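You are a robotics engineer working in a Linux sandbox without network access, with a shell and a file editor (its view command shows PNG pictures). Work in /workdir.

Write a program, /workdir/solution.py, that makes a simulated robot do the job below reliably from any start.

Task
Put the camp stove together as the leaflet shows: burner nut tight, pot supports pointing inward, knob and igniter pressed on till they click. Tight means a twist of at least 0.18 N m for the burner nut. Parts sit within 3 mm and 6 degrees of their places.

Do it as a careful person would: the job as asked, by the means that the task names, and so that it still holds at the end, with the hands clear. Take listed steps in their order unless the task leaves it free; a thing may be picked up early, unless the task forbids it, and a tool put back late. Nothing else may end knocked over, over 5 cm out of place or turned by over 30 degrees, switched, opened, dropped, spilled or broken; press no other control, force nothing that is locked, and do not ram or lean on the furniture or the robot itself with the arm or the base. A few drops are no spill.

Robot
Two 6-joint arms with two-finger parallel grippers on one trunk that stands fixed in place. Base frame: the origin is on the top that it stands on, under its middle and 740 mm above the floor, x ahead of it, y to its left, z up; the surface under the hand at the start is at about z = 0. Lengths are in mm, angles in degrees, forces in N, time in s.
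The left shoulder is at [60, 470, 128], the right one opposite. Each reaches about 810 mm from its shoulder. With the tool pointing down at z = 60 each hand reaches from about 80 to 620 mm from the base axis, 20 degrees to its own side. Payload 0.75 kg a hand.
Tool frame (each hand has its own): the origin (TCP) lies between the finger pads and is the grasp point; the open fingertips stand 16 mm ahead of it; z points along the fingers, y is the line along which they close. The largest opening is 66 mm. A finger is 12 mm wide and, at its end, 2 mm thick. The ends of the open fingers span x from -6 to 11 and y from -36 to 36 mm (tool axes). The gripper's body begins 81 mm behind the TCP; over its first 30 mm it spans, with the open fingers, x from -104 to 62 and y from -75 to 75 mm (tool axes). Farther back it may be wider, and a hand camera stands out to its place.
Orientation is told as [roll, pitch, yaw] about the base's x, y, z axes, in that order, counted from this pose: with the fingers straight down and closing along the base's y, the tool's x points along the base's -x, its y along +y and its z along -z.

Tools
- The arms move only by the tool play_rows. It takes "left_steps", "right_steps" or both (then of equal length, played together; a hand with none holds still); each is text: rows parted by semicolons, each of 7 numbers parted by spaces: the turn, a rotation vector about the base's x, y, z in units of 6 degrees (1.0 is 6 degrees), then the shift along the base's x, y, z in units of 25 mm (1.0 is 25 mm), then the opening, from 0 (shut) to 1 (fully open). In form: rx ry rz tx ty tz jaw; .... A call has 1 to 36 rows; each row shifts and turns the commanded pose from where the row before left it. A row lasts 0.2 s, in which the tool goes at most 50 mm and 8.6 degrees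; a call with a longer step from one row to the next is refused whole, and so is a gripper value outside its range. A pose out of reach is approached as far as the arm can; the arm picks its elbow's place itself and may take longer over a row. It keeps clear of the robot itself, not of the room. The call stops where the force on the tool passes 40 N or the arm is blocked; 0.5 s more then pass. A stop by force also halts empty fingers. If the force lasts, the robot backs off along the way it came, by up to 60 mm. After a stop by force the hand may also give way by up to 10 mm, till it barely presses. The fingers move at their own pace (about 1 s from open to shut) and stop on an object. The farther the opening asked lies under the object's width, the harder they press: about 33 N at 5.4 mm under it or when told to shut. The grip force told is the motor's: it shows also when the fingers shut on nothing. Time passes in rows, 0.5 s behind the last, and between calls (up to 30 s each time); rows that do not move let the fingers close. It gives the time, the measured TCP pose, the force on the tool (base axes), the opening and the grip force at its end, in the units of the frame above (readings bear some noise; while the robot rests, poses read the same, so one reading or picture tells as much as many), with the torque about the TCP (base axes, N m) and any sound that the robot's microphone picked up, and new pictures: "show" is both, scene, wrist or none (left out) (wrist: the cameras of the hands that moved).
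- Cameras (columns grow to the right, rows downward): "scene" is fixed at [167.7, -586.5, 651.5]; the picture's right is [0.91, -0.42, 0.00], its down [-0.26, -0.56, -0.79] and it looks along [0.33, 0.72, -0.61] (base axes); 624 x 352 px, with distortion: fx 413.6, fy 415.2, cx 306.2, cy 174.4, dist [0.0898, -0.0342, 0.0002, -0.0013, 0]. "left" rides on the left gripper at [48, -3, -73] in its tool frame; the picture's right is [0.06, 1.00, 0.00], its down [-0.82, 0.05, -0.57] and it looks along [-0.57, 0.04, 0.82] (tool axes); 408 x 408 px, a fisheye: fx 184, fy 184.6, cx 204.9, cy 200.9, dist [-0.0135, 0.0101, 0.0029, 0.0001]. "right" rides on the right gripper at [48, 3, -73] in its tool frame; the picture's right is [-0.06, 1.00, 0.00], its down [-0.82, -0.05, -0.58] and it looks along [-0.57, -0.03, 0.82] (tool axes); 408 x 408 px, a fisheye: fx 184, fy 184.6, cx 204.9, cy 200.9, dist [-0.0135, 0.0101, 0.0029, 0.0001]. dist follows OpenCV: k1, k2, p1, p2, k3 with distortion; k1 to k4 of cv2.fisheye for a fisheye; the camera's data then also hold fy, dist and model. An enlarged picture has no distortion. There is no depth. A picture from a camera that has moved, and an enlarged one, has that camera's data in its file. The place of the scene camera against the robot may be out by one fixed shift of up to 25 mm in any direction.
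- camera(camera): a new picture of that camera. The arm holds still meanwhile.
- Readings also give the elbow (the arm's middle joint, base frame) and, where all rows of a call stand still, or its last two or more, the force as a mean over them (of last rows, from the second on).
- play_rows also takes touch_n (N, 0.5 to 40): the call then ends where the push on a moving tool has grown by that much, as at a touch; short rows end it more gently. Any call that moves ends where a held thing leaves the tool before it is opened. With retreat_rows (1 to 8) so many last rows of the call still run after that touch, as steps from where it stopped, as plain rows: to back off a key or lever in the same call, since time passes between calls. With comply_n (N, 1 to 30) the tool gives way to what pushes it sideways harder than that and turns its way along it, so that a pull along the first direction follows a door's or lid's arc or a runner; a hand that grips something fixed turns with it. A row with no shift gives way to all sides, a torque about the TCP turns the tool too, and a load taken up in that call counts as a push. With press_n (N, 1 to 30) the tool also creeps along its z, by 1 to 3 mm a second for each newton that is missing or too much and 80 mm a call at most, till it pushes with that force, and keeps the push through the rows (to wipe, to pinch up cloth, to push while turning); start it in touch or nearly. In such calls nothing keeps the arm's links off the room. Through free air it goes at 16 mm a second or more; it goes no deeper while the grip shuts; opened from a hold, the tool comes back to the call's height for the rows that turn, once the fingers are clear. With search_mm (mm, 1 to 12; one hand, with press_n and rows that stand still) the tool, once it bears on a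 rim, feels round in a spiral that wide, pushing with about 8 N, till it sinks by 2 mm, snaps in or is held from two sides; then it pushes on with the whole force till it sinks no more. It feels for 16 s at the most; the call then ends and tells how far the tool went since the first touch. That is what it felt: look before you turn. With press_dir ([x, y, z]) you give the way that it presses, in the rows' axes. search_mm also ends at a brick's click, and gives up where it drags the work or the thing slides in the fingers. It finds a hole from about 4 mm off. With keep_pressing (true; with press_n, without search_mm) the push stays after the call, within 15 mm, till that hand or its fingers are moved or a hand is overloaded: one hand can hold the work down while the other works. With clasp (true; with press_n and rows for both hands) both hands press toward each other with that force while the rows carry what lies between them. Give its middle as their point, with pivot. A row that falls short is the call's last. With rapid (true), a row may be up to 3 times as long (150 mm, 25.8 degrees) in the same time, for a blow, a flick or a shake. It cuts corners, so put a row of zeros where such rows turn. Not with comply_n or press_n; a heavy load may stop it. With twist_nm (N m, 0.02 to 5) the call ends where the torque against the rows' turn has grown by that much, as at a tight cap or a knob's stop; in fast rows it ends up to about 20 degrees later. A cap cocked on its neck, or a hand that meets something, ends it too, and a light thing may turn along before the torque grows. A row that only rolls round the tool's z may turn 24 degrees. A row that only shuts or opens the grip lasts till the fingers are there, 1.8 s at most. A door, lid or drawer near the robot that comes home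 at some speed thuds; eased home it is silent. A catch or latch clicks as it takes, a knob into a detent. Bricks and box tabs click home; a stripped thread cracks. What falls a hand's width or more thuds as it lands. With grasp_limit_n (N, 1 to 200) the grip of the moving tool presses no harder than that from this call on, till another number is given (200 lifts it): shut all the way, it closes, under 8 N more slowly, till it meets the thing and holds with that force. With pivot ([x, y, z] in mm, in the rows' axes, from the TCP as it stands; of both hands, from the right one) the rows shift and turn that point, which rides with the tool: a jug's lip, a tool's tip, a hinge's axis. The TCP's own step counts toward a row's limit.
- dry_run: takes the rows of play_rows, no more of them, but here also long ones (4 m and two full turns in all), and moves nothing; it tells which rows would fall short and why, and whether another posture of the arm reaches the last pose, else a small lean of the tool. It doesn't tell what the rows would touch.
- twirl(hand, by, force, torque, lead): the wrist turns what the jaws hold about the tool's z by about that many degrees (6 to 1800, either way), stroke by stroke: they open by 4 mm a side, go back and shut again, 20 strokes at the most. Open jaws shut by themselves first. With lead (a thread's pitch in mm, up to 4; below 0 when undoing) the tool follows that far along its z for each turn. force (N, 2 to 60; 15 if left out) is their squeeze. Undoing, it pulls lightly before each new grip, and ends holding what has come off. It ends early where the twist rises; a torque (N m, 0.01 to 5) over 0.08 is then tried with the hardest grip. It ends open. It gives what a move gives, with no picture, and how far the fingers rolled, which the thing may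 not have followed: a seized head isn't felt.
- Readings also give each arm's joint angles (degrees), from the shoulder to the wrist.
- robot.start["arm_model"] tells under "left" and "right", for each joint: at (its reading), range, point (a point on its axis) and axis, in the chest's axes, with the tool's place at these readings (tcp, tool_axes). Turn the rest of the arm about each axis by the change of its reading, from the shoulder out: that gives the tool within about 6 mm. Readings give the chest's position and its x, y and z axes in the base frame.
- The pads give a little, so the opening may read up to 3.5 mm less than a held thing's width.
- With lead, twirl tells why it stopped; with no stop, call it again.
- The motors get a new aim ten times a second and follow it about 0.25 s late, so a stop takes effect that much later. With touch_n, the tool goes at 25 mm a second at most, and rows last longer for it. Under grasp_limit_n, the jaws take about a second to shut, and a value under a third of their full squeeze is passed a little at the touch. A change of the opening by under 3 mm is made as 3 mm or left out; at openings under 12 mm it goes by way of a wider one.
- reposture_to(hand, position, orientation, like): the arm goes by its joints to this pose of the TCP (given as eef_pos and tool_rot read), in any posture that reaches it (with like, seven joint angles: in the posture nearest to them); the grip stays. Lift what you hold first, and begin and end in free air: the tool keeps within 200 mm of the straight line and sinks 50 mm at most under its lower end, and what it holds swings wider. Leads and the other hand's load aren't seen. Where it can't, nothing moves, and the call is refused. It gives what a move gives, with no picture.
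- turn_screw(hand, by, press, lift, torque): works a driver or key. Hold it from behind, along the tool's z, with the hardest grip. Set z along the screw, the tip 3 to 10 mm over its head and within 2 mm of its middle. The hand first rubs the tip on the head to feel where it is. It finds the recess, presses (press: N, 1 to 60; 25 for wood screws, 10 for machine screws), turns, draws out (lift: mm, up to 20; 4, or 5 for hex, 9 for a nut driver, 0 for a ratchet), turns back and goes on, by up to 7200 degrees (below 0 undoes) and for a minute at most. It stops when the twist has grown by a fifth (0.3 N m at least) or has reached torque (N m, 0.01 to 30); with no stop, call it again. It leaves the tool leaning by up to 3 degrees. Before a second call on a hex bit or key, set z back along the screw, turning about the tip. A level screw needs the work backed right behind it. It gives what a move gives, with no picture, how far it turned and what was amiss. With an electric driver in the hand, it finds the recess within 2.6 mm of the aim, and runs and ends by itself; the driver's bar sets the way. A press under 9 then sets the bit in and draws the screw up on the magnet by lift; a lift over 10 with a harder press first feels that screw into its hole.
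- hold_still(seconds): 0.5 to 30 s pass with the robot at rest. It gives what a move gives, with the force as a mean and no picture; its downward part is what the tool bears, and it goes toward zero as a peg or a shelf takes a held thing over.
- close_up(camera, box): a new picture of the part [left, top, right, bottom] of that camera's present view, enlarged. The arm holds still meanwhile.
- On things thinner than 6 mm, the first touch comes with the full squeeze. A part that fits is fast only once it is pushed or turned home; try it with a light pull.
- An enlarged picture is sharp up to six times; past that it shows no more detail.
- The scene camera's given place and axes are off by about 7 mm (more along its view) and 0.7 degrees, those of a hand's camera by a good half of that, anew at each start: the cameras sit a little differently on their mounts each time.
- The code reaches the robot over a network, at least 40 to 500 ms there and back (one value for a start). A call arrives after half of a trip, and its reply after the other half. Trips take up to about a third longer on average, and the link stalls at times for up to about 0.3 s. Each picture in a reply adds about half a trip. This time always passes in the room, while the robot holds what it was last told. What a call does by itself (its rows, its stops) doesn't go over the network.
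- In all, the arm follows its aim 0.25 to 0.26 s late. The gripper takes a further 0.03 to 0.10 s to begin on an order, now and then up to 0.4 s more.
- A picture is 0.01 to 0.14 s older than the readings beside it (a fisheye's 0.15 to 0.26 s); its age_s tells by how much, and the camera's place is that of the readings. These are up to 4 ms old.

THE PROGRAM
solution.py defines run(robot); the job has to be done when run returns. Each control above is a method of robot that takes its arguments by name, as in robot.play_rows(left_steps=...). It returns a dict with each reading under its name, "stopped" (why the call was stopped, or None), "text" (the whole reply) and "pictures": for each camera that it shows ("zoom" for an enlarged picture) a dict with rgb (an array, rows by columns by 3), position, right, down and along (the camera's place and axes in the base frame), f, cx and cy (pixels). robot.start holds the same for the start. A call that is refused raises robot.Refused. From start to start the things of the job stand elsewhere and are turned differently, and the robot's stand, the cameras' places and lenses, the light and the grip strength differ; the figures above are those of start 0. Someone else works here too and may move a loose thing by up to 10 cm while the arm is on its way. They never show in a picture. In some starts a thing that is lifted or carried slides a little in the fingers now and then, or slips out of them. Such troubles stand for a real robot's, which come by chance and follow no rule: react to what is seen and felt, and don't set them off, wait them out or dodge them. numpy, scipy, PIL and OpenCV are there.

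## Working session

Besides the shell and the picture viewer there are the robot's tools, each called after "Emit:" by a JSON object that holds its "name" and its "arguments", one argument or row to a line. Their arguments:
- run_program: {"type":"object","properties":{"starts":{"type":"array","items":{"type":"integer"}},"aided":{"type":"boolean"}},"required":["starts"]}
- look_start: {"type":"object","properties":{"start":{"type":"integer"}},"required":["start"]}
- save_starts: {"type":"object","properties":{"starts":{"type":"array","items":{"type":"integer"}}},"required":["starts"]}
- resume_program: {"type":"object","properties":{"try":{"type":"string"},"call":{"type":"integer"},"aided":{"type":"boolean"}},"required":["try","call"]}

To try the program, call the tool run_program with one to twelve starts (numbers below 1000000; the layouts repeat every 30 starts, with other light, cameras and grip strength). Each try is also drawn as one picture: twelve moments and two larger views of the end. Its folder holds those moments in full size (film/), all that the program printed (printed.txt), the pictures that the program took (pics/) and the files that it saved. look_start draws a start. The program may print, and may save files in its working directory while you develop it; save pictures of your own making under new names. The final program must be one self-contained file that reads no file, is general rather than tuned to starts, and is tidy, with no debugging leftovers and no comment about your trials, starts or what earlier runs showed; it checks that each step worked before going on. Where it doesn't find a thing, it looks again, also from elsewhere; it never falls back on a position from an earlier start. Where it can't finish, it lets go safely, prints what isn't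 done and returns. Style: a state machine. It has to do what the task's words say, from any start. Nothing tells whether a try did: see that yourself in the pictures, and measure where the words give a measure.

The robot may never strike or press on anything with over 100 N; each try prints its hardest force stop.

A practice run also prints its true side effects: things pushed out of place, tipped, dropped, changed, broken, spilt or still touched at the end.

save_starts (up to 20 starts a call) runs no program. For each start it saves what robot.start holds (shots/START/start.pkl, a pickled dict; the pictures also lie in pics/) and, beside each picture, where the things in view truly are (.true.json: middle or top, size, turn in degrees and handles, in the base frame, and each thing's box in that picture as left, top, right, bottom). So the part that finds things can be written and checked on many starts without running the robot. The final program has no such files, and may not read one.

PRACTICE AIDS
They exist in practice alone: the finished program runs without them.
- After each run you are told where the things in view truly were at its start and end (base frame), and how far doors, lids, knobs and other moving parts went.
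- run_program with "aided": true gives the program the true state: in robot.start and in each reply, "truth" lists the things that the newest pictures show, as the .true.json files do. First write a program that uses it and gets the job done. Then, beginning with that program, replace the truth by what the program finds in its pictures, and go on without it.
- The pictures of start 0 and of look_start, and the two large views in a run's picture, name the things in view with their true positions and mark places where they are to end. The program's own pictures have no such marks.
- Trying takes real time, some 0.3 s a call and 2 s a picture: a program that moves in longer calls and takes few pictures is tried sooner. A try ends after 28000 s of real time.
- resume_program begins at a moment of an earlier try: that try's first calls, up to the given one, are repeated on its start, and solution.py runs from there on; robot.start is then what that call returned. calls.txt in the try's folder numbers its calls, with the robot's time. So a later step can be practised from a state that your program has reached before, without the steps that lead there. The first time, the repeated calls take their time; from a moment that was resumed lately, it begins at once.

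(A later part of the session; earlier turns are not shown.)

```bash
cd /workdir && cat src/30_vision.py dev/hooks.py replay.py calls.py
```

```text
# ------------------------------------------------------------------ vision

TABLE_COLOUR = np.array([1.0, 0.9, 0.75], np.float32)
# Each Colour against the table's, in logarithms: brightness, red over green, blue over green.
TINTS = np.array([(-0.08, 0.01, -0.03), (-0.78, -0.10, 0.20), (-0.03, -0.08, 0.13), (-0.08, 0.05, -0.50),
                  (-0.30, 0.26, -0.39), (-0.65, 0.64, 0.09), (-0.22, -0.37, 0.0)], np.float32)
CELL = 2.0  # of the maps in which things are sought


def camera_pose(picture):
    pose = shift(*picture["position"])
    axes = np.array([picture["right"], picture["down"], picture["along"]], float).T
    pose[:3, :3] = Rotation.from_matrix(axes).as_matrix()
    return pose


def lens_pixels(picture, points):
    """Where points of the camera's frame show in a picture."""
    centre = np.array([picture["cx"], picture["cy"]])
    if picture.get("model") != "fisheye":
        return centre + picture["f"] * points[..., :2] / np.maximum(points[..., 2:], 1e-3)
    off = np.maximum(length(points[..., :2]), 1e-9)
    angle = np.arctan2(off, points[..., 2])
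    bent = angle * np.polyval(np.r_[picture["dist"][::-1], 1], angle ** 2)
    return centre + points[..., :2] * (bent / off)[..., None] * (picture["f"], picture["fy"])


def wood_colour(rgb):
    """The table's colour in a picture, or None if too little of it shows."""
    pixels = cv2.blur(rgb.astype(np.float32), (3, 3))[::3, ::3].reshape(-1, 3) + 1
    red, green, blue = pixels.T
    wood = (red > 70) & (red < 252) & (np.abs(green / red - 0.9) < 0.08) & (np.abs(blue / red - 0.76) < 0.12)
    return np.median(pixels[wood], axis=0) if wood.mean() > 0.12 else None


def classify(colours):
    """The Colour nearest to each of these balanced colours."""
    red, green, blue = np.moveaxis(np.log((colours + 0.03) / (TABLE_COLOUR + 0.03)), -1, 0)
    tints = np.stack([green, red - green, blue - green], -1)
    return length((tints[..., None, :] - TINTS) * np.float32([0.35, 1.0, 0.8])).argmin(-1)


def map_cells(xs, ys, height):
    x, y = np.meshgrid(xs, ys, indexing="ij")
    return np.stack([x, y, np.full(x.shape, height)], -1)


def best_place(cells, inner, outer, outline, reach, yaws):
    """Lays an outline over a map at each place and yaw; gives the best score and that pose.

    outline(points) tells how far points lie outside the thing, which is no wider than reach
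    about its origin. The score is the mean of inner within it plus the mean of outer round it.
    """
    span = CELL * np.arange(-int(reach / CELL) - 8, int(reach / CELL) + 9)
    best = -np.inf, None
    for yaw in yaws:
        gap = outline(carry(about_z(-yaw), map_cells(span, span, 0.0)))
        within, around = (gap < 0).astype(np.float32), ((gap > 4) & (gap < 14)).astype(np.float32)
        scores = (cv2.filter2D(inner, -1, within / within.sum(), borderType=cv2.BORDER_CONSTANT)
                  + cv2.filter2D(outer, -1, around / around.sum(), borderType=cv2.BORDER_CONSTANT))
        if scores.max() > best[0]:
            best = scores.max(), standing(*cells.reshape(-1, 3)[scores.argmax(), :2], yaw)
    return best


@dataclass
class Match:
    """A shape laid over a picture."""
    pose: np.ndarray
    share: float        # of its visible edge samples, those that were found
    found: int
    spread: np.ndarray  # covariance of the pose, in its own frame


class View:
    """A hand camera's picture, balanced on the table's colour, with the camera's true place."""

    def __init__(self, picture, arm):
        self.picture = picture
        self.joints = backward(arm.shoulder, camera_pose(picture) @ inverse(arm.told_mount))
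        self.arm = arm
        self.width = arm.width
        self.colour = picture["rgb"].astype(np.float32) * (TABLE_COLOUR / arm.wood)
        self.smooth = cv2.GaussianBlur(self.colour, (0, 0), 0.8)
        self.size = np.array(self.colour.shape[1::-1])

    @property
    def tool(self):
        return self.arm.pose_at(self.joints)

    @property
    def camera(self):
        return self.tool @ self.arm.mount

    def eye_in(self, pose):
        return carry(inverse(pose), origin(self.camera))

    def pixels(self, pose, points):
        return lens_pixels(self.picture, carry(inverse(self.camera) @ pose, points))

    def shows(self, pose, points, blockers):
        """Which points of a thing are in the picture and behind neither a finger nor a blocker."""
        pixels = self.pixels(pose, points)
        return (((pixels > 3) & (pixels < self.size - 4)).all(-1)
                & ~behind_fingers(carry(inverse(self.tool) @ pose, points), origin(self.arm.mount), self.width)
                & unhidden(carry(pose, points), origin(self.camera), blockers, 1.0))

    def colours_at(self, pose, points):
        x, y = np.clip(np.rint(self.pixels(pose, points)), 0, self.size - 1).astype(int).T
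        return self.smooth[y, x]

    # Seeking things in a wide picture

    @cached_property
    def labels(self):
        """The Colour of each pixel; the hand and the picture's rim count as hidden."""
        labels = classify(self.colour)
        y, x = np.indices(labels.shape)
        labels[(np.hypot(x - self.picture["cx"], y - self.picture["cy"]) > 185) | (y > 330)] = Colour.HIDDEN
        for side in (1, -1):
            tip = self.pixels(self.tool, finger_corners(self.width, side)[2])
            out, down = side * (x - tip[0]), y - tip[1]
            labels[(out > 0.25 * down - 7) & (down > 0.2 * out - 7)] = Colour.HIDDEN
        return labels

    def labels_at(self, points):
        x, y = np.moveaxis(np.clip(np.rint(self.pixels(np.eye(4), points)), 0, self.size - 1).astype(int), -1, 0)
        return self.labels[y, x]

    def seek(self, colour, height, outline, reach, yaws=(0,), known=()):
        """Seeks an outline of this colour at this height, apart from the known solids; see best_place."""
        x, y, _ = origin(self.camera)
        cells = map_cells(np.arange(x - 200, x + 380, CELL), np.arange(y - 300, y + 300, CELL), height)
        labels = self.labels_at(cells)
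        coloured = np.flatnonzero(labels == colour)
        free = unhidden(cells.reshape(-1, 3)[coloured], origin(self.camera), known, 5.0)
        labels.flat[coloured[~free]] = Colour.HIDDEN
        gains = np.full(len(Colour), 0.3, np.float32)
        gains[[Colour.WOOD, Colour.HIDDEN, colour]] = -0.3, -0.5, 1.0
        return best_place(cells, gains[labels], -(labels == colour).astype(np.float32), outline, reach, yaws)

    # Fitting a shape's edges

    def _normals(self, pose, edges):
        """The samples' pixels, and the directions across their edges toward the inner side."""
        here, ahead, inner = self.pixels(pose, edges[:, :3] + 0.1 * np.stack([0 * edges[:, :3], edges[:, 3:6],
                                                                              edges[:, 6:9]]))
        normals = unit(ahead - here)[:, ::-1] * (-1, 1)
        return here, normals * np.where(((inner - here) * normals).sum(1) < 0, -1, 1)[:, None]

    @staticmethod
    def _strength(step, contrast):
        return np.where(contrast.any(-1), (step * contrast).sum(-1), length(step))

    def _candidates(self, pose, edges, reach, turns):
        """The few poses within reach (along the pose's axes) at which the edges fit roughly."""
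        middle = edges[:, :3].mean(0)
        eye = self.eye_in(pose)
        distance = length(eye - middle)
        sight = unit(eye - middle)
        across = unit(np.cross(sight, (0.1, 0.2, 1.0)))
        axes = np.array([across, np.cross(sight, across), sight])
        pixel = 1 / length(np.diff(self.pixels(pose, [middle, middle + across]), axis=0))[0]
        blur = np.clip(max(reach) / pixel / 16, 1.5, 4.0)
        step = 1.3 * blur * pixel
        steps = step * np.array([1, 1, min(8.0, 0.7 * distance / length(edges[:, :3] - middle).max())])
        counts = (np.abs(axes) @ reach / steps).astype(int)
        grid = np.stack(np.meshgrid(*[s * np.arange(-n, n + 1) for s, n in zip(steps, counts)]), -1).reshape(-1, 3) @ axes
        grid = grid[(np.abs(grid) <= np.array(reach) + step).all(1)].astype(np.float32)
        soft = cv2.GaussianBlur(self.colour, (0, 0), blur)
        slope_y, slope_x = (np.pad(s * 2.5 * blur, ((1, 1), (1, 1), (0, 0))) for s in np.gradient(soft, axis=(0, 1)))
        few = edges[::1 + len(edges) // 130]
        contrast = few[:, 9:].astype(np.float32)
        found = []
        for turn in turns:
            turned = pose @ turned_about(middle, turn, np.eye(4))
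            normals = self._normals(turned, few)[1].astype(np.float32)
            for some in np.array_split(grid, 1 + len(grid) // 3000):
                pixels = np.rint(self.pixels(turned, few[:, :3] + some[:, None])) + 1
                x, y = np.clip(pixels, 0, self.size + 1).astype(int).transpose(2, 0, 1)
                rise = slope_x[y, x] * normals[:, :1] + slope_y[y, x] * normals[:, 1:]
                score = np.tanh(self._strength(rise, contrast) / 0.3).sum(1)
                found += [(score[i], turned, some[i]) for i in np.argsort(-score)[:12]]
        chosen = []
        for _, turned, move in sorted(found, key=lambda item: -item[0]):
            if len(chosen) < 4 and all(np.abs(axes @ (move - other) / steps).max() > 1.5 for _, other in chosen):
                chosen.append((turned, move))
        return [turned @ shift(*move) for turned, move in chosen], 2 * blur

    def _trace(self, pose, edges, reach):
        """For each sample, the nearest strong edge within reach (pixels) across it."""
        pixels, normals = self._normals(pose, edges)
        offsets = np.arange(-np.ceil(reach) - 1.5, np.ceil(reach) + 1.6, 0.5)
        x, y = (pixels[:, None] + offsets[:, None] * normals[:, None]).transpose(2, 0, 1)
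        profile = np.stack([map_coordinates(self.smooth[..., c], [y, x], order=1, mode="nearest") for c in range(3)], -1)
        strength = self._strength(profile[:, 4:] - profile[:, :-4], edges[:, None, 9:])
        before, peak, after, offsets = strength[:, :-2], strength[:, 1:-1], strength[:, 2:], offsets[3:-3]
        worth = np.where((peak >= before) & (peak > after) & (peak > 0.045), np.sqrt(np.abs(peak)), 0)
        best = (np.arange(len(edges)), (worth * np.exp(-(offsets / reach) ** 2)).argmax(1))
        fine = 0.25 * (before - after)[best] / np.minimum((before - 2 * peak + after)[best], -1e-9)
        ok = worth[best] > 0
        return ok, (pixels + (offsets[best[1]] + np.where(ok, fine, 0))[:, None] * normals)[ok], normals[ok]

    def _refine(self, pose, outline, expected, doubt, reach):
        """Draws the outline onto the picture's edges, held to the expected pose by its doubt."""
        nudges = [from_vector(1e-3 * axis) for axis in np.eye(6)]
        prior = np.diag(1 / np.square(doubt))
        for span in (reach, 0.7 * reach, 0.5 * reach, 2.5, 2.0):
            span = max(span, 2.0)
            edges = outline(pose)
            if len(edges) < 12:
                return None
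            ok, marks, normals = self._trace(pose, edges, span)
            points = edges[ok, :3]
            for _ in range(3):
                moved = np.stack([points] + [carry(nudge, points) for nudge in nudges])
                gaps = ((self.pixels(pose, moved) - marks) * normals).sum(-1)
                jacobian = (gaps[1:] - gaps[0]).T / 1e-3
                weights = 1 / (1 + (gaps[0] / (0.3 * span)) ** 2) / (0.5 * span) ** 2
                information = jacobian.T @ (weights[:, None] * jacobian)
                pull = jacobian.T @ (weights * gaps[0]) + prior @ to_vector(inverse(expected) @ pose)
                pose = pose @ from_vector(-np.linalg.solve(information + prior, pull))
        found = np.exp(-(gaps[0] / 1.3) ** 2).sum()
        return Match(pose, found / len(edges), int(found), np.linalg.inv(information + 1e-4 * np.eye(6)))

    def match(self, expected, edges_from, reach, doubt, turns=((0, 0, 0),), blockers=None):
        """Finds a shape near its expected pose; edges_from(eye) gives its edges in its own frame.

        It is sought within reach along its axes and at these turns (rotation vectors). doubt is how
        far each of its three turns and three shifts may be off. Without blockers, nothing hides it.
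        """
        def outline(pose):
            edges = edges_from(self.eye_in(pose))
            return edges if blockers is None else edges[self.shows(pose, edges[:, :3], blockers)]

        nothing = Match(expected, 0.0, 0, np.eye(6))
        if len(outline(expected)) < 12:
            return nothing
        starts, span = self._candidates(expected, outline(expected), reach, turns)
        matches = [self._refine(start, outline, expected, np.array(doubt, float), span) for start in starts]
        return max(filter(None, matches), key=lambda match: match.share * match.found, default=nothing)

    def match_resting(self, shape, expected, blockers, reach, swivel=0.0, sag=0.5, rise=5.0):
        """Finds a thing that may have slid by reach, swivelled, risen or sunk, and seem tilted by sag."""
        up = expected[2, :3]
        upright = np.abs(up) > 0.7
        turns = np.linspace(-swivel, swivel, 1 + 2 * int(swivel / 3))[:, None] * up
        doubt = np.r_[np.where(upright, swivel + 2, sag), np.where(upright, rise, reach)]
        return self.match(expected, shape.edges, np.where(upright, rise, reach), doubt, turns, blockers)

    def paint_share(self, shape, pose, blockers):
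        """How much of a round part's paint shows in its own colour at this pose."""
        shares = []
        for colour, radius, height in shape.paint:
            points = edge_arc((0, 0, height), radius, 24)[:, :3]
            points = points[self.shows(pose, points, blockers) & unhidden(points, self.eye_in(pose), shape.solids, -0.15)]
            if len(points):
                shares.append(np.mean(classify(self.colours_at(pose, points)) == colour))
        return np.mean(shares) if shares else 0.0




# ---- dev hooks
import pickle as _pickle, os as _os, time as _time, traceback as _tb, builtins as _b
np.set_printoptions(precision=1, suppress=True, linewidth=220)
DBG = {'n': 0, 'draw': _os.environ.get('DRAW'), 'robot': None, 'out': None, 'job': None, 'from': int(_os.environ.get('FROM', 0))}
class Recorder:
    def __init__(s, robot):
        s._r = robot; s.start = robot.start; s.Refused = robot.Refused; s.log = []; s.truth = {}; s.t = 0; s.sup = []
        s._see(robot.start)
    def _see(s, r):
        for t in r.get('truth') or []:
            if t['name'] != 'pot support':
                o = s.truth.get(t['name'])
                if o and t['name'] not in ('leaflet',) and (length(np.subtract(o['centre'], t['centre'])) > 3 or abs(wrap(o['yaw'] - t['yaw'])) > 3 or abs(o['tilt'] - t['tilt']) > 3):
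                    say('      truth', t['name'], t['centre'], t['yaw'], t['tilt'])
                s.truth[t['name']] = t
        s.t = r.get('time_s', s.t)
    def __getattr__(s, name):
        def f(**k):
            try: r = getattr(s._r, name)(**k)
            except s.Refused as e:
                s.log.append((name, k, ('refused', str(e)))); raise
            q = dict(r)
            q['pictures'] = {c: dict(p, rgb=cv2.imencode('.png', p['rgb'])[1]) for c, p in (r.get('pictures') or {}).items()} if not _os.environ.get('REPLAY') else {}
            s.log.append((name, k, q)); s._see(r)
            extra = [l for l in r['text'].split('\n') if not l.startswith(('left_', 'right_', 'chest', 'time_s', 'stops so far')) and 'joints allow' not in l] if name not in ('camera', 'close_up') else []
            if extra or r['stopped']: say('   <%s>' % name, r['stopped'], ' | '.join(extra)[:400])
            return r
        return f
def say(*a):
    r = DBG['robot']; _b.print('[%d %.0fs]' % (len(r.log), r.t) if r else '', *[round(float(x), 2) if isinstance(x, (float, np.floating)) else x for x in a], file=DBG['out'], flush=True)
def print(*a):
    r = DBG['robot']; _b.print('[%d]' % len(r.log), *a)
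    if DBG['out']: say('!!!', *a)
def rd(a): r = a.link.readings; return 'F', np.array(r[a.side + '_force']), 'tw %.3f' % a.twist, 'w', r[a.side + '_width']
_NAMES = {}
_match = View.match
def _dmatch(self, expected, edges_from, reach, doubt, turns=((0, 0, 0),), blockers=None):
    m = _match(self, expected, edges_from, reach, doubt, turns, blockers)
    DBG['last'] = (self, expected, edges_from, reach, doubt, turns, blockers, m)
    name = getattr(getattr(edges_from, '__self__', None), 'name', 'fingers')
    say('    see', name, '%.2f %d' % (m.share, m.found), 'at', origin(m.pose), 'off', to_vector(inverse(expected) @ m.pose))
    n = len(DBG['robot'].log) if DBG['robot'] else 0
    if DBG['draw'] and n >= DBG['from']:
        im = cv2.resize(self.picture['rgb'], None, fx=2, fy=2, interpolation=cv2.INTER_CUBIC)
        for pose, col in ((expected, (0, 0, 255)), (m.pose, (255, 0, 255))):
            e = edges_from(self.eye_in(pose))
            if blockers is not None: e = e[self.shows(pose, e[:, :3], blockers)]
            for u in self.pixels(pose, e[:, :3]):
                if np.abs(u).max() < 3000: cv2.circle(im, tuple(int(round(x)) for x in (u + .5) * 2 - .5), 1 if col[0] == 0 else 2, col, -1)
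        cv2.putText(im, '%d %s %.2f %d' % (n, name, m.share, m.found), (8, 36), 0, 1.1, (255, 255, 0), 2)
        _os.makedirs(DBG['draw'], exist_ok=True); DBG['n'] += 1
        cv2.imwrite('%s/%04d_%03d.jpg' % (DBG['draw'], n, DBG['n']), im[..., ::-1])
    return m
View.match = _dmatch
_seek = View.seek
def _dseek(self, colour, *a, **k):
    s, p = _seek(self, colour, *a, **k)
    if s > .25: say('    seek', colour.name, s, origin(p)[:2], round(bearing(p[:3, 0])))
    return s, p
View.seek = _dseek
def _show(st): return '%s t%d %s q%s c%.1f' % (st.arm.side, st.grip.tilt, origin(st.tool).round(), st.arm.joints_for(st.tool)[2:].round(), st.cost) if st else '-'
def _state(name):
    f = getattr(Job, name)
    def g(self):
        DBG['job'] = self
        if name != 'plan': say(name.upper())
        r = f(self)
        if name == 'plan' and self.move: say('PLAN', self.work.name, self.move.piece.shape.name, 'seat' if self.move.seat else 'table', _show(self.move.take), '->', _show(self.move.put))
        if name == 'survey': say('  missing', [p.shape.name for p in self.scene.missing()], 'leaflet', None if self.scene.leaflet.lost else origin(self.scene.leaflet.pose))
        return r
    setattr(Job, name, g)
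for _s in State:
    if _s is not State.DONE: _state(_s.name.lower())
def _after(cls, name, tell):
    f = getattr(cls, name)
    def g(self, *a, **k):
        r = f(self, *a, **k); tell(self, r, *a, **k); return r
    setattr(cls, name, g)
def _rel(a):
    j = DBG['job']; m = j.move
    if m and m.seat and m.piece.carrier is a: return to_vector(inverse(j.scene.stove.pose @ m.seat.pose @ m.put.spin) @ m.piece.pose)
    return origin(inverse(j.scene.stove.pose) @ a.pose @ FINGERTIPS)
_after(Calibration, 'add', lambda s, r, v, m: say('   cal %.1f' % r, s.errors[s.arms.index(v.arm)], s.place))
_after(Arm, 'settle', lambda s, r, pose, point=FINGERTIPS, **k: say('   settle', r, origin(s.pose @ point) - origin(pose @ point)))
_after(Arm, 'set_jaw', lambda s, r, w: say('   jaw', w, *rd(s)) if w == 0 else None)
_after(Arm, 'press', lambda s, r, pose, point, force, **k: say('   press', force, _rel(s), *rd(s)))
_after(Arm, 'feel_in', lambda s, r, *a: say('   felt', _rel(s), *rd(s)))
_after(Arm, 'roll', lambda s, r, angle, *a, **k: say('   roll %.0f at %.1f' % (angle, s.joints[5]), _rel(s), *rd(s)) if s.jaw == 0 else None)
_after(Arm, 'follow', lambda s, r, path, rest=1, touching=False, **k: say('   touch', _rel(s), *rd(s)) if touching else None)
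_run = run
def run(robot):
    rec = DBG['robot'] = Recorder(robot); t0 = _time.process_time()
    if not _os.environ.get('REPLAY'): DBG['out'] = open('say.txt', 'w')
    try: _run(rec)
    except Exception:
        if _os.environ.get('REPLAY'): raise
        print(_tb.format_exc())
    finally:
        _b.print('cpu %.0f s, %d calls' % (_time.process_time() - t0, len(rec.log)))
        if not _os.environ.get('REPLAY'): _pickle.dump(dict(start=robot.start, log=rec.log), open('log.pkl', 'wb'))
import sys,os,pickle,cv2,importlib.util,shutil
# replay.py RUNDIR [own] : replays the recorded replies through solution.py (own: the run's own copy); overlays go to t/dbg
class End(BaseException): pass
class Fake:
    class Refused(Exception): pass
    def __init__(s,run):
        d=pickle.load(open(run+'/log.pkl','rb')); s.start=d['start']; s.log=d['log']; s.i=0
    def __getattr__(s,name):
        def f(**k):
            if s.i>=len(s.log) or s.log[s.i][0]!=name: raise End('%d: wanted %s'%(s.i,name))
            r=s.log[s.i][2]; s.i+=1
            if isinstance(r,tuple): raise s.Refused(r[1])
            r=dict(r); r['pictures']={c:dict(p,rgb=cv2.imdecode(p['rgb'],1)) for c,p in r['pictures'].items()}; return r
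        return f
def load(path='solution.py'):
    spec=importlib.util.spec_from_file_location('sol',path); m=importlib.util.module_from_spec(spec); sys.modules['sol']=m; spec.loader.exec_module(m); return m
if __name__=='__main__':
    os.environ['REPLAY']='1'; os.environ['DRAW']='t/dbg'; shutil.rmtree('t/dbg',ignore_errors=True)
    m=load(sys.argv[1]+'/solution.py' if len(sys.argv)>2 else 'solution.py')
    try: m.run(Fake(sys.argv[1]))
    except End as e: print('END',e)
import pickle,sys
d=pickle.load(open(sys.argv[1]+'/log.pkl','rb'))
for i in range(int(sys.argv[2])-1,int(sys.argv[3])):
    n,k,r=d['log'][i]; side=k.get('hand') or k.get('camera') or ('left' if 'left_steps' in k else 'right')
    print(i+1,n,{a:(str(b)[:60]) for a,b in k.items()})
    if not isinstance(r,tuple): print('    ',' | '.join(l for l in r['text'].split('\n') if not l.startswith(('chest','right' if side=='left' else 'left',side+'_elbow'))))
```

```bash
cd /workdir && grep -v "  seek\|    see " runs/013_start2/say.txt | awk -F'[][ ]' '$2>=290 && $2<=535' | cut -c1-170 | head -220
```

```text
[291 596s]    settle True [-0.9  0.   0.3]
[292 598s]    jaw 0 F [1.9 9.9 0.4] tw 0.040 w 24.8
[292 598s] TIGHTEN
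[293 601s]    press 12 [ 1.5  1.8 79. ] F [ 2.1  7.2 14.8] tw -0.020 w 24.8
[294 601s]       truth burner nut [168.0, 18.0, 81.0] -12.0 0
[294 608s]    <play_rows> stopped in row 19 (right hand): the torque grew by the amount asked; the commanded pose is now the measured one stopped in row 19 (right hand): 
[294 608s]    roll 150 at -20.9 [-2.  -1.8 76.4] F [0.6 0.5 1.3] tw -0.126 w 24.0
[295 611s]    press 14 [-1.9 -1.7 75.9] F [-0.1 -0.9 17.7] tw -0.053 w 24.0
[296 611s]       truth burner nut [168.0, 18.0, 81.0] -15.0 0
[296 612s]    roll -16 at -17.6 [-2.1 -1.7 75.5] F [ 0.9  0.1 18.9] tw 0.128 w 24.0
[297 612s]       truth burner nut [168.0, 18.0, 81.0] 1.0 0
[297 614s]    roll -11 at -12.1 [-2.1 -1.9 74.7] F [-0.3 -1.8 17.2] tw 0.119 w 25.0
[298 614s]       truth burner nut [168.0, 18.0, 81.0] -3.0 0
[298 616s]    roll -6 at -7.2 [-2.2 -1.9 74.7] F [ 0.3 -1.9 16.7] tw 0.153 w 25.0
[299 617s]    roll -1 at -2.4 [-2.6 -2.2 74.7] F [ 0.7 -3.8 17.4] tw 0.114 w 24.8
[300 617s]       truth burner nut [168.0, 18.0, 81.0] -10.0 0
[300 618s]    roll 4 at 2.6 [-3.  -2.5 74.8] F [ 3.2  4.8 21.5] tw 0.124 w 24.8
[301 620s]    roll 9 at 8.0 [-3.3 -2.6 74.7] F [ 2.2  1.6 21.3] tw 0.113 w 24.5
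[301 620s] REWIND
[310 633s]    settle False [-0.3  0.4  1.4]
[311 635s]    jaw 0 F [ 1.3  6.4 -0.4] tw 0.050 w 25.0
[311 635s] TIGHTEN
[312 637s]    press 12 [ 3.5  1.5 79.9] F [ 2.9  9.7 15.5] tw 0.130 w 25.0
[313 637s]       truth burner nut [168.0, 18.0, 81.0] -24.0 0
[313 640s]    <play_rows> stopped in row 7 (right hand): the torque grew by the amount asked; the commanded pose is now the measured one stopped in row 7 (right hand): th
[313 640s]    roll 150 at -116.5 [ 0.6 -0.2 76.4] F [0.1 2.  3.6] tw -0.181 w 24.0
[314 642s]    press 18 [ 0.6  0.  75.9] F [ 1.1  6.  21.4] tw -0.050 w 24.0
[315 644s]    roll -112 at -114.1 [ 0.4  0.1 74.5] F [ 2.1  8.6 20.8] tw 0.150 w 24.0
[316 644s]       truth burner nut [168.0, 18.0, 81.0] -29.0 0
[316 646s]    roll -107 at -109.7 [ 0.4  0.1 74.5] F [ 2.   7.1 20.6] tw 0.280 w 24.0
[317 647s]    roll -105 at -106.9 [ 0.4  0.1 74.5] F [ 2.1  6.4 20.6] tw 0.180 w 24.0
[318 647s]       truth burner nut [168.0, 18.0, 81.0] -36.0 0
[318 648s]    roll -100 at -102.3 [ 0.5 -0.  74.4] F [ 1.6  6.6 21.5] tw 0.200 w 24.0
[319 648s]       truth burner nut [168.0, 18.0, 81.0] -41.0 0
[319 650s]    roll -95 at -97.5 [ 0.5 -0.1 74.5] F [ 2.1  6.4 20. ] tw 0.269 w 24.0
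[320 652s]    roll -93 at -95.6 [ 0.5 -0.  74.4] F [ 2.5  6.  21.4] tw 0.189 w 24.0
[321 652s]       truth burner nut [168.0, 18.0, 81.0] -47.0 0
[321 653s]    roll -88 at -90.7 [ 0.2 -0.  74.3] F [ 3.2 11.  24.5] tw 0.271 w 24.0
[322 655s]    roll -86 at -89.0 [ 0.3 -0.1 74.3] F [ 1.2  3.4 16.7] tw 0.236 w 24.0
[322 655s] REWIND
[328 662s]    settle True [-0.7 -0.2 -0.8]
[329 664s]    jaw 0 F [-1.2 -3.3 -1.8] tw 0.013 w 24.8
[329 664s] TIGHTEN
[330 666s]    press 12 [ 2.2  1.1 77.2] F [ 1.6  6.1 16. ] tw 0.099 w 24.8
[331 668s]    <play_rows> stopped in row 3 (right hand): the torque grew by the amount asked; the commanded pose is now the measured one stopped in row 3 (right hand): th
[331 668s]    roll 150 at -140.7 [ 0.9  0.  74.5] F [ 0.  -0.6  1.3] tw -0.219 w 24.8
[332 670s]    press 22 [ 1.   0.1 74.4] F [ 1.6  5.5 30.5] tw -0.100 w 24.8
[333 672s]    roll -136 at -138.7 [ 0.6  0.  74.4] F [ 1.1  5.7 32.7] tw 0.174 w 24.8
[334 673s]    roll -131 at -133.3 [-0.2 -0.  74.4] F [ 0.8  1.4 28.3] tw 0.085 w 24.2
[335 675s]    roll -126 at -129.0 [-0.7 -0.1 74.5] F [ 0.8  2.4 27.8] tw 0.225 w 24.0
[336 676s]    roll -122 at -125.9 [-0.9 -0.1 74.5] F [-0.6  1.7 27.2] tw 0.235 w 24.0
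[337 678s]    roll -120 at -123.2 [-0.9 -0.1 74.5] F [-0.2  1.1 29.6] tw 0.262 w 24.0
[338 679s]    roll -118 at -120.8 [-1.  -0.1 74.4] F [ 0.6  1.3 29. ] tw 0.211 w 24.0
[339 681s]    roll -114 at -117.1 [-1.1  0.  74.4] F [-0.4  0.1 24.4] tw 0.270 w 24.0
[340 682s]    roll -112 at -115.4 [-1.1  0.  74.4] F [-0.8  0.4 25.5] tw 0.300 w 24.0
[344 687s] CHECK
[347 694s] PLAN LIFT pot support seat right t0 [ 232. -285.   80.] q[133.   1.  62. -48.] c0.0 -> right t0 [144. -32.  98.] q[87.  1. 75. 10.] c0.0
[347 694s] GRIP
[352 706s]    settle True [-0.  -0.7  0.2]
[353 708s]    jaw 0 F [ 0.1 -0.3  6.9] tw 0.021 w 4.2
[353 708s] LIFT
[356 713s] INSERT
[365 728s]    settle False [-0.4 -0.5  0.5]
[368 732s]    touch [-0.6  1.   0.3 -2.8 -2.1 15.6] F [ 0.9  1.1 14.6] tw -0.014 w 4.2
[370 751s]    <play_rows> None the right tool went since the first touch: [-0.8, -3.0, -2.1]
[370 751s]    felt [-1.   2.6  0.1 -2.9 -2.6 13.6] F [ 0.  -8.2  7.6] tw 0.001 w 4.2
[370 751s] !!! insert: the pot support did not go in
[370 751s] RECOVER
[372 755s] PLAN LIFT pot support seat right t0 [140. -30. 181.] q[76.  2. 88. 10.] c0.0 -> right t0 [217.  -2.  98.] q[ 72.   1.  81. -88.] c0.1
[372 755s] LIFT
[374 757s] INSERT
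[380 768s]    settle True [-0.3  0.2 -0.9]
[383 772s]    touch [-0.1  0.   0.  -0.  -0.4  8.5] F [-0.5  1.   2.3] tw -0.017 w 4.2
[384 774s]    touch [-0.1  0.   0.  -0.1 -0.8  1. ] F [ 0.2 -0.2  3.5] tw 0.033 w 4.2
[385 776s]    press 3 [ 0.   0.   0.   0.3 -0.2 -1. ] F [1.  3.3 7.3] tw -0.000 w 4.2
[388 782s] CHECK
[391 784s] PLAN LIFT pot support seat right t0 [ 298. -274.   80.] q[122.   1.  63. -55.] c0.0 -> right t0 [114.  42.  98.] q[ 64.   1.  84. 105.] c0.2
[391 784s] GRIP
[396 797s]    settle True [0.3 0.4 0.3]
[397 798s]    jaw 0 F [2.  1.  4.2] tw -0.009 w 4.2
[397 798s] LIFT
[400 804s] INSERT
[407 819s]    settle True [-0.4  0.3  0.8]
[413 826s]    settle False [ 0.2 -0.6 -1.9]
[418 832s]    settle True [-0.4  0.1  1.3]
[419 834s]    touch [-1.5  3.9  0.1  3.8 -4.2 16.3] F [-1.   2.5 19.7] tw 0.053 w 4.5
[421 853s]    <play_rows> None the right tool went since the first touch: [0.9, 2.9, -1.7]
[421 853s]    felt [-2.7  3.6  0.2  4.5 -9.9 14.7] F [-0.2 -9.4  9.4] tw 0.031 w 4.2
[421 853s] !!! insert: the pot support did not go in
[421 853s] RECOVER
[423 857s] PLAN LIFT pot support seat right t0 [104.  52. 178.] q[ 45.  -3. 100. 108.] c0.0 -> right t0 [144. -32.  97.] q[87.  1. 75. 10.] c0.7
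[423 857s] LIFT
[425 859s] INSERT
[434 875s]    settle False [-0.9  0.5  0.2]
[439 880s]    settle True [ 0.2 -0.1  1.3]
[442 883s]    settle True [ 0.4 -0.1 -0.4]
[443 886s]    touch [-0.4  1.4 -0.1 -3.8 -0.4 17.6] F [-0.1  1.7 15.8] tw 0.009 w 4.2
[445 905s]    <play_rows> None the right tool went since the first touch: [-0.8, 3.4, -2.2]
[445 905s]    felt [-0.7  3.1 -1.1 -9.3 -4.2 15.2] F [ 0.6 -8.5 10.7] tw 0.049 w 4.2
[445 905s] !!! insert: the pot support did not go in
[445 905s] RECOVER
[447 909s] PLAN LIFT pot support seat right t3 [140. -22. 176.] q[78.  0. 83. 11.] c0.0 -> right t3 [115.  42.  93.] q[ 63.  -3.  85. 107.] c0.8
[447 909s] LIFT
[449 911s] INSERT
[458 927s]    settle False [-0.5 -0.5  1.7]
[461 931s]    touch [-0.4 -0.1  0.2  0.5 -0.6 10.4] F [ 0.3  5.3 10.4] tw 0.027 w 4.2
[462 933s]    touch [-1.2 -0.2  0.2  0.7 -2.3 10.3] F [-0.7  0.7 12.5] tw 0.036 w 4.2
[463 935s]    press 3 [-0.5 -0.   0.1  0.2  0.2 10. ] F [-0.8 -5.2  6.4] tw -0.008 w 4.2
[464 938s]    press 8 [-0.5 -0.  -0.1 -1.8 -0.6  9.4] F [ 0.8  2.5 14.9] tw 0.021 w 4.2
[464 938s] !!! insert: the pot support did not go in
[464 938s] RECOVER
[466 942s] PLAN LIFT pot support seat right t4 [118.  41. 195.] q[ 44.  -4. 103. 106.] c0.0 -> right t4 [145. -30.  98.] q[91.  0. 69. 10.] c1.3
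[466 942s] LIFT
[468 943s] INSERT
[474 955s]    settle True [-0.2 -0.  -1.6]
[477 959s]    touch [-0.1 -0.   0.1 -0.3  0.3  7.8] F [ 1.6 10.1 -0.5] tw -0.005 w 4.2
[478 961s]    touch [-0.   0.2  0.  -0.5  0.4  1.5] F [0.  1.  2.9] tw -0.014 w 4.2
[479 963s]    press 3 [-0.   0.1  0.   0.1  0.4 -0.8] F [0.4 1.  4.3] tw -0.011 w 4.2
[482 968s] CHECK
[485 971s] PLAN LIFT pot support seat right t0 [ 293. -193.   80.] q[110.   1.  65. 135.] c0.3 -> right t0 [114.  42.  98.] q[ 64.   1.  84. 105.] c1.5
[485 971s] GRIP
[491 989s]    settle True [-0.1 -0.1 -0.8]
[492 990s]    jaw 0 F [0.3 0.6 3.9] tw 0.010 w 4.2
[492 990s] LIFT
[495 996s] INSERT
[504 1011s]    settle False [-0.8  2.2  1.3]
[510 1018s]    settle True [ 0.2  0.2 -0.5]
[516 1025s]    settle False [ 1.7 -0.8  0.7]
[517 1028s]    touch [-0.3  4.3 -0.   1.6 -1.8  9.1] F [ 2.5  4.2 12.9] tw -0.031 w 4.2
[519 1047s]    <play_rows> None the right tool went since the first touch: [0.6, 0.8, -3.6]
[519 1047s]    felt [-1.5  4.7  0.4  1.  -4.4  5.6] F [ 3.3  0.  11. ] tw -0.053 w 4.5
[520 1049s]    touch [-0.7  3.7 -0.2  3.2 -1.5 -0.1] F [ 4.3 -3.1 17.1] tw -0.006 w 4.2
[521 1051s]    press 3 [-0.6  3.7 -0.1  2.9 -1.3 -0.8] F [ 5.6 -2.2 18.2] tw 0.010 w 4.2
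[522 1054s]    press 8 [-0.5  3.5 -0.3  2.5 -1.  -1.5] F [ 4.  -1.7 23.7] tw 0.020 w 4.2
[522 1054s] !!! insert: the pot support did not go in
[522 1054s] RECOVER
[524 1055s]       truth camp stove base [137.0, 8.0, 83.0] 26.0 26
[524 1055s]       truth brass air collar [125.0, 31.0, 80.0] -108.0 26
[524 1055s]       truth wind guard [131.0, 28.0, 94.0] 43.0 26
[524 1055s]       truth copper burner head [135.0, 27.0, 101.0] -97.0 26
[524 1055s]       truth flame disc [141.0, 24.0, 115.0] 155.0 26
[524 1055s]       truth burner nut [145.0, 22.0, 125.0] -60.0 26
[524 1058s] PLAN LIFT pot support seat right t0 [ 94.  44. 169.] q[ 45.  -2. 103. 107.] c0.0 -> right t0 [115.  41.  97.] q[ 64.   0.  84. 105.] c2.2
[524 1058s] LIFT
[525 1058s]       truth camp stove base [123.0, 16.0, 97.0] 27.0 36
[525 1058s]       truth brass air collar [111.0, 39.0, 98.0] -110.0 36
[525 1058s]       truth wind guard [119.0, 35.0, 110.0] 43.0 36
[525 1058s]       truth copper burner head [123.0, 33.0, 117.0] -100.0 36
[525 1058s]       truth flame disc [131.0, 29.0, 130.0] 155.0 36
[525 1058s]       truth burner nut [137.0, 26.0, 138.0] -64.0 36
[526 1060s] INSERT
[527 1060s]       truth camp stove base [142.0, 12.0, 95.0] 26.0 33
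[527 1060s]       truth brass air collar [131.0, 35.0, 95.0] -111.0 33
[527 1060s]       truth wind guard [138.0, 31.0, 108.0] 42.0 33
[527 1060s]       truth copper burner head [142.0, 29.0, 114.0] -100.0 33
[527 1060s]       truth flame disc [149.0, 25.0, 128.0] 154.0 33
[527 1060s]       truth burner nut [154.0, 21.0, 137.0] -64.0 33
[528 1063s] !!! insert: the stove base is not where it was
[528 1063s] RECOVER
[529 1063s]       truth burner nut [154.0, 25.0, 135.0] -62.0 33
[530 1066s]       truth brass air collar [130.0, 35.0, 96.0] -109.0 34
[530 1066s]       truth flame disc [150.0, 26.0, 129.0] 156.0 34
[530 1067s] SURVEY
[531 1067s]       truth camp stove base [134.0, 21.0, 60.0] 27.0 18
[531 1067s]       truth brass air collar [120.0, 41.0, 50.0] -103.0 18
[531 1067s]       truth wind guard [125.0, 42.0, 65.0] 45.0 18
[531 1067s]       truth copper burner head [128.0, 43.0, 72.0] -90.0 18
[531 1067s]       truth flame disc [132.0, 45.0, 87.0] 158.0 18
[531 1067s]       truth burner nut [135.0, 45.0, 97.0] -54.0 18
```

```bash
cd /workdir; ls runs runs/013_start2
```

```text
runs:
001_start0
003_start0
004_start11
004_start6
004_start9
005_start10
005_start11
006_start11
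006_start6
007_start11
008_start11
008_start9
009_start11
009_start9
010_start10
011_start30
011_start31
011_start32
011_start33
011_start34
011_start35
011_start36
011_start37
011_start38
011_start42
011_start43
011_start44
012_start0
013_start0
013_start2
013_start6

runs/013_start2:
calls.txt
film
film.png
log.pkl
pics
printed.txt
say.txt
solution.py
```

```bash
cd /workdir && n=$(grep -n TIGHTEN runs/013_start6/say.txt | head -1 | cut -d: -f1); tail -n +$n runs/013_start6/say.txt | grep -v "  seek\|truth [^bc]\|truth brass\|truth copper" | awk '/PLAN LIFT pot/{exit} {print}' | cut -c1-140 | tail -75
```

```text
[291 447s]     see stove base 0.94 167 at [339.4 -20.4   0.2] off [ 0.1 -0.1  0.6  2.1 -1.7  0.2]
[292 447s]     see burner nut 0.84 78 at [339.2 -20.5  78.9] off [ 0.1 -0.2 -0.   0.1 -0.3 -0.7]
[293 448s]    settle True [ 0.4 -0.2  0.7]
[294 450s]    jaw 0 F [ 6.8 12.3  0.3] tw -0.020 w 24.7
[294 450s] TIGHTEN
[295 452s]    press 5 [-1.5  3.3 83.6] F [-0.5 -2.3  1.7] tw -0.029 w 24.7
[296 452s]       truth burner nut [338.0, -21.0, 84.0] -56.0 0
[296 460s]    roll 150 at 149.0 [-5.6 -0.  82.4] F [ 7.9 12.6  9.6] tw 0.048 w 23.9
[296 460s] REWIND
[300 465s]     see stove base 0.94 172 at [338.3 -21.3   0. ] off [ 0.1 -0.2  0.4  0.8 -1.2  0. ]
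[301 465s]     see burner nut 0.77 72 at [338.  -21.5  77.5] off [ 0.2 -0.4  0.   0.2 -0.3 -1.4]
[302 467s]    settle True [-0.1  0.3  0.6]
[303 468s]    jaw 0 F [5.  7.4 0.5] tw 0.011 w 24.7
[303 468s] TIGHTEN
[304 470s]    press 5 [-1.2  2.6 82. ] F [3.4 4.7 6. ] tw -0.060 w 24.7
[305 470s]       truth burner nut [337.0, -22.0, 83.0] 17.0 0
[305 478s]    roll 150 at 148.8 [-3.5  0.1 80.9] F [ 8.5 12.7  9.8] tw 0.037 w 23.9
[305 478s] REWIND
[309 484s]     see stove base 0.94 168 at [336.7 -23.4   0.1] off [ 0.1 -0.1  0.4  2.  -1.8  0.1]
[310 484s]     see burner nut 0.81 77 at [336.5 -23.6  76.8] off [ 0.2 -0.4 -0.   0.1 -0.2 -0.8]
[312 487s]    settle True [-0.1 -0.8 -1.2]
[313 488s]    jaw 0 F [2.3 3.9 1.1] tw -0.050 w 24.7
[313 488s] TIGHTEN
[314 490s]    press 12 [-0.7  1.8 76.6] F [ 2.9  4.4 11.7] tw -0.020 w 24.7
[315 490s]       truth burner nut [335.0, -24.0, 83.0] -132.0 0
[315 500s]    <play_rows> stopped in row 24 (right hand): the torque grew by the amount asked; the commanded pose is now the measured one st
[315 500s]    roll 150 at 11.5 [ 2.9 -2.9 75. ] F [4.7 7.6 5. ] tw -0.012 w 23.9
[316 502s]    press 14 [ 3.1 -2.9 74.9] F [ 0.  -1.6 22.7] tw 0.030 w 23.9
[317 502s]       truth burner nut [335.0, -23.0, 83.0] -136.0 0
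[317 503s]    roll 17 at 15.3 [ 2.9 -3.  74.9] F [ 0.6 -1.  21.4] tw 0.117 w 23.9
[318 503s]       truth burner nut [335.0, -23.0, 83.0] -141.0 0
[318 504s]    roll 22 at 20.5 [ 2.6 -3.2 74.8] F [ 3.1  2.7 21.7] tw 0.170 w 23.9
[319 504s]       truth burner nut [335.0, -23.0, 83.0] -146.0 0
[319 506s]    roll 27 at 25.3 [ 2.3 -3.5 74.8] F [ 3.4  4.6 21.7] tw 0.126 w 23.9
[320 506s]       truth burner nut [335.0, -23.0, 83.0] -150.0 0
[320 507s]    roll 32 at 30.3 [ 2.  -3.6 74.8] F [-2.1 -5.7 18.3] tw 0.149 w 23.9
[321 507s]       truth burner nut [335.0, -23.0, 83.0] -155.0 0
[321 508s]    roll 37 at 35.5 [ 1.7 -3.7 74.8] F [-4.4 -6.9 17.4] tw 0.159 w 23.9
[322 508s]       truth burner nut [335.0, -23.0, 83.0] -161.0 0
[322 509s]    roll 42 at 40.8 [ 1.4 -4.  74.9] F [-4.4 -7.4 17.6] tw 0.070 w 23.9
[322 509s] REWIND
[326 514s]     see stove base 0.93 168 at [337.1 -23.8   0.2] off [ 0.1 -0.1  0.1  0.4  0.4  0.2]
[327 514s]     see burner nut 0.85 80 at [336.5 -23.6  75.9] off [ 0.  -0.1 -0.  -0.3 -0.6 -0.9]
[331 520s]    settle False [-0.2 -0.7  1.4]
[332 521s]    jaw 0 F [-0.1 -1.1  2.1] tw -0.000 w 24.7
[332 521s] TIGHTEN
[333 523s]    press 12 [-1.5  2.1 81. ] F [ 0.4 -0.8 14.5] tw -0.059 w 24.7
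[334 523s]       truth burner nut [335.0, -24.0, 82.0] -42.0 0
[335 535s]       truth burner nut [335.0, -24.0, 82.0] -91.0 0
[335 537s]    roll 150 at 148.8 [-3.1 -0.4 76.9] F [ 7.7  9.5 13.3] tw 0.066 w 23.9
[335 537s] REWIND
[339 543s]     see stove base 0.94 171 at [336.2 -24.1   0. ] off [ 0.1 -0.1  0.2  0.2 -0.9  0. ]
[340 543s]     see burner nut 0.83 62 at [335.8 -24.3  75. ] off [ 0.2 -0.6  0.   0.2 -0.4 -0.9]
[344 548s]    settle True [0.6 0.6 0.1]
[345 550s]    jaw 0 F [-0.7  0.1  4.3] tw -0.020 w 24.7
[345 550s] TIGHTEN
[346 552s]    press 12 [-1.7  3.6 78.7] F [ 5.6  9.3 17. ] tw 0.012 w 24.7
[347 552s]       truth burner nut [335.0, -24.0, 81.0] 67.0 0
[347 562s]    <play_rows> stopped in row 32 (right hand): the torque grew by the amount asked; the commanded pose is now the measured one st
[347 562s]    roll 150 at 63.3 [-0.6 -3.8 75.1] F [3.5 6.7 4.2] tw -0.048 w 23.9
[348 565s]    press 18 [-0.3 -3.5 74.9] F [ 0.4  1.6 23.8] tw -0.066 w 23.9
[349 565s]       truth burner nut [335.0, -24.0, 81.0] 64.0 0
[349 566s]    roll 68 at 66.9 [-0.5 -3.4 74.9] F [ 2.2  4.  26.6] tw 0.102 w 23.9
[350 566s]       truth burner nut [335.0, -24.0, 81.0] 59.0 0
[350 567s]    roll 73 at 71.8 [-0.8 -3.4 74.8] F [ 1.8  3.2 26.5] tw 0.143 w 23.9
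[351 567s]       truth burner nut [335.0, -24.0, 81.0] 54.0 0
[351 568s]    roll 78 at 76.5 [-1.2 -3.3 74.9] F [-2.8 -4.7 23.4] tw 0.157 w 23.9
[352 568s]       truth burner nut [335.0, -24.0, 81.0] 49.0 0
[352 569s]    roll 83 at 82.0 [-1.4 -3.2 74.9] F [-2.2 -4.1 24.8] tw 0.108 w 23.9
[353 569s]       truth burner nut [335.0, -24.0, 81.0] 45.0 0
[353 570s]    roll 88 at 86.0 [-1.6 -3.1 74.9] F [-1.3 -2.3 23.5] tw 0.298 w 23.9
[357 575s]     see stove base 0.93 223 at [335.7 -23.3  -0.1] off [ 0.1  0.1  0.1 -0.9 -0.4 -0.1]
[357 575s] CHECK
[359 579s]     see stove base 0.94 239 at [335.3 -23.7  -0.1] off [-0.1 -0.2 -0.   0.4 -0.5 -0.1]
[360 579s]     see burner nut 0.65 59 at [335.1 -23.7  76.2] off [ 1.4  1.6 -0.   0.2 -0.3  1.3]
```

```bash
cd /workdir && for r in 009_start11 009_start9 010_start10; do echo == $r; ls runs/$r; cat runs/$r/say.txt runs/$r/printed.txt 2>/dev/null | grep -i "tw\b\|twist\|torque" | cut -c1-170 | tail -22; done
```

```text
== 009_start11
calls.txt
film
film.png
log.pkl
pics
printed.txt
solution.py
[197 339s]    <play_rows> stopped in row 19 (left hand): the torque grew by the amount asked; the commanded pose is now the measured one stopped in row 19 (left hand): th
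== 009_start9
calls.txt
film
film.png
log.pkl
pics
printed.txt
solution.py
== 010_start10
calls.txt
film
film.png
log.pkl
pics
printed.txt
solution.py
```

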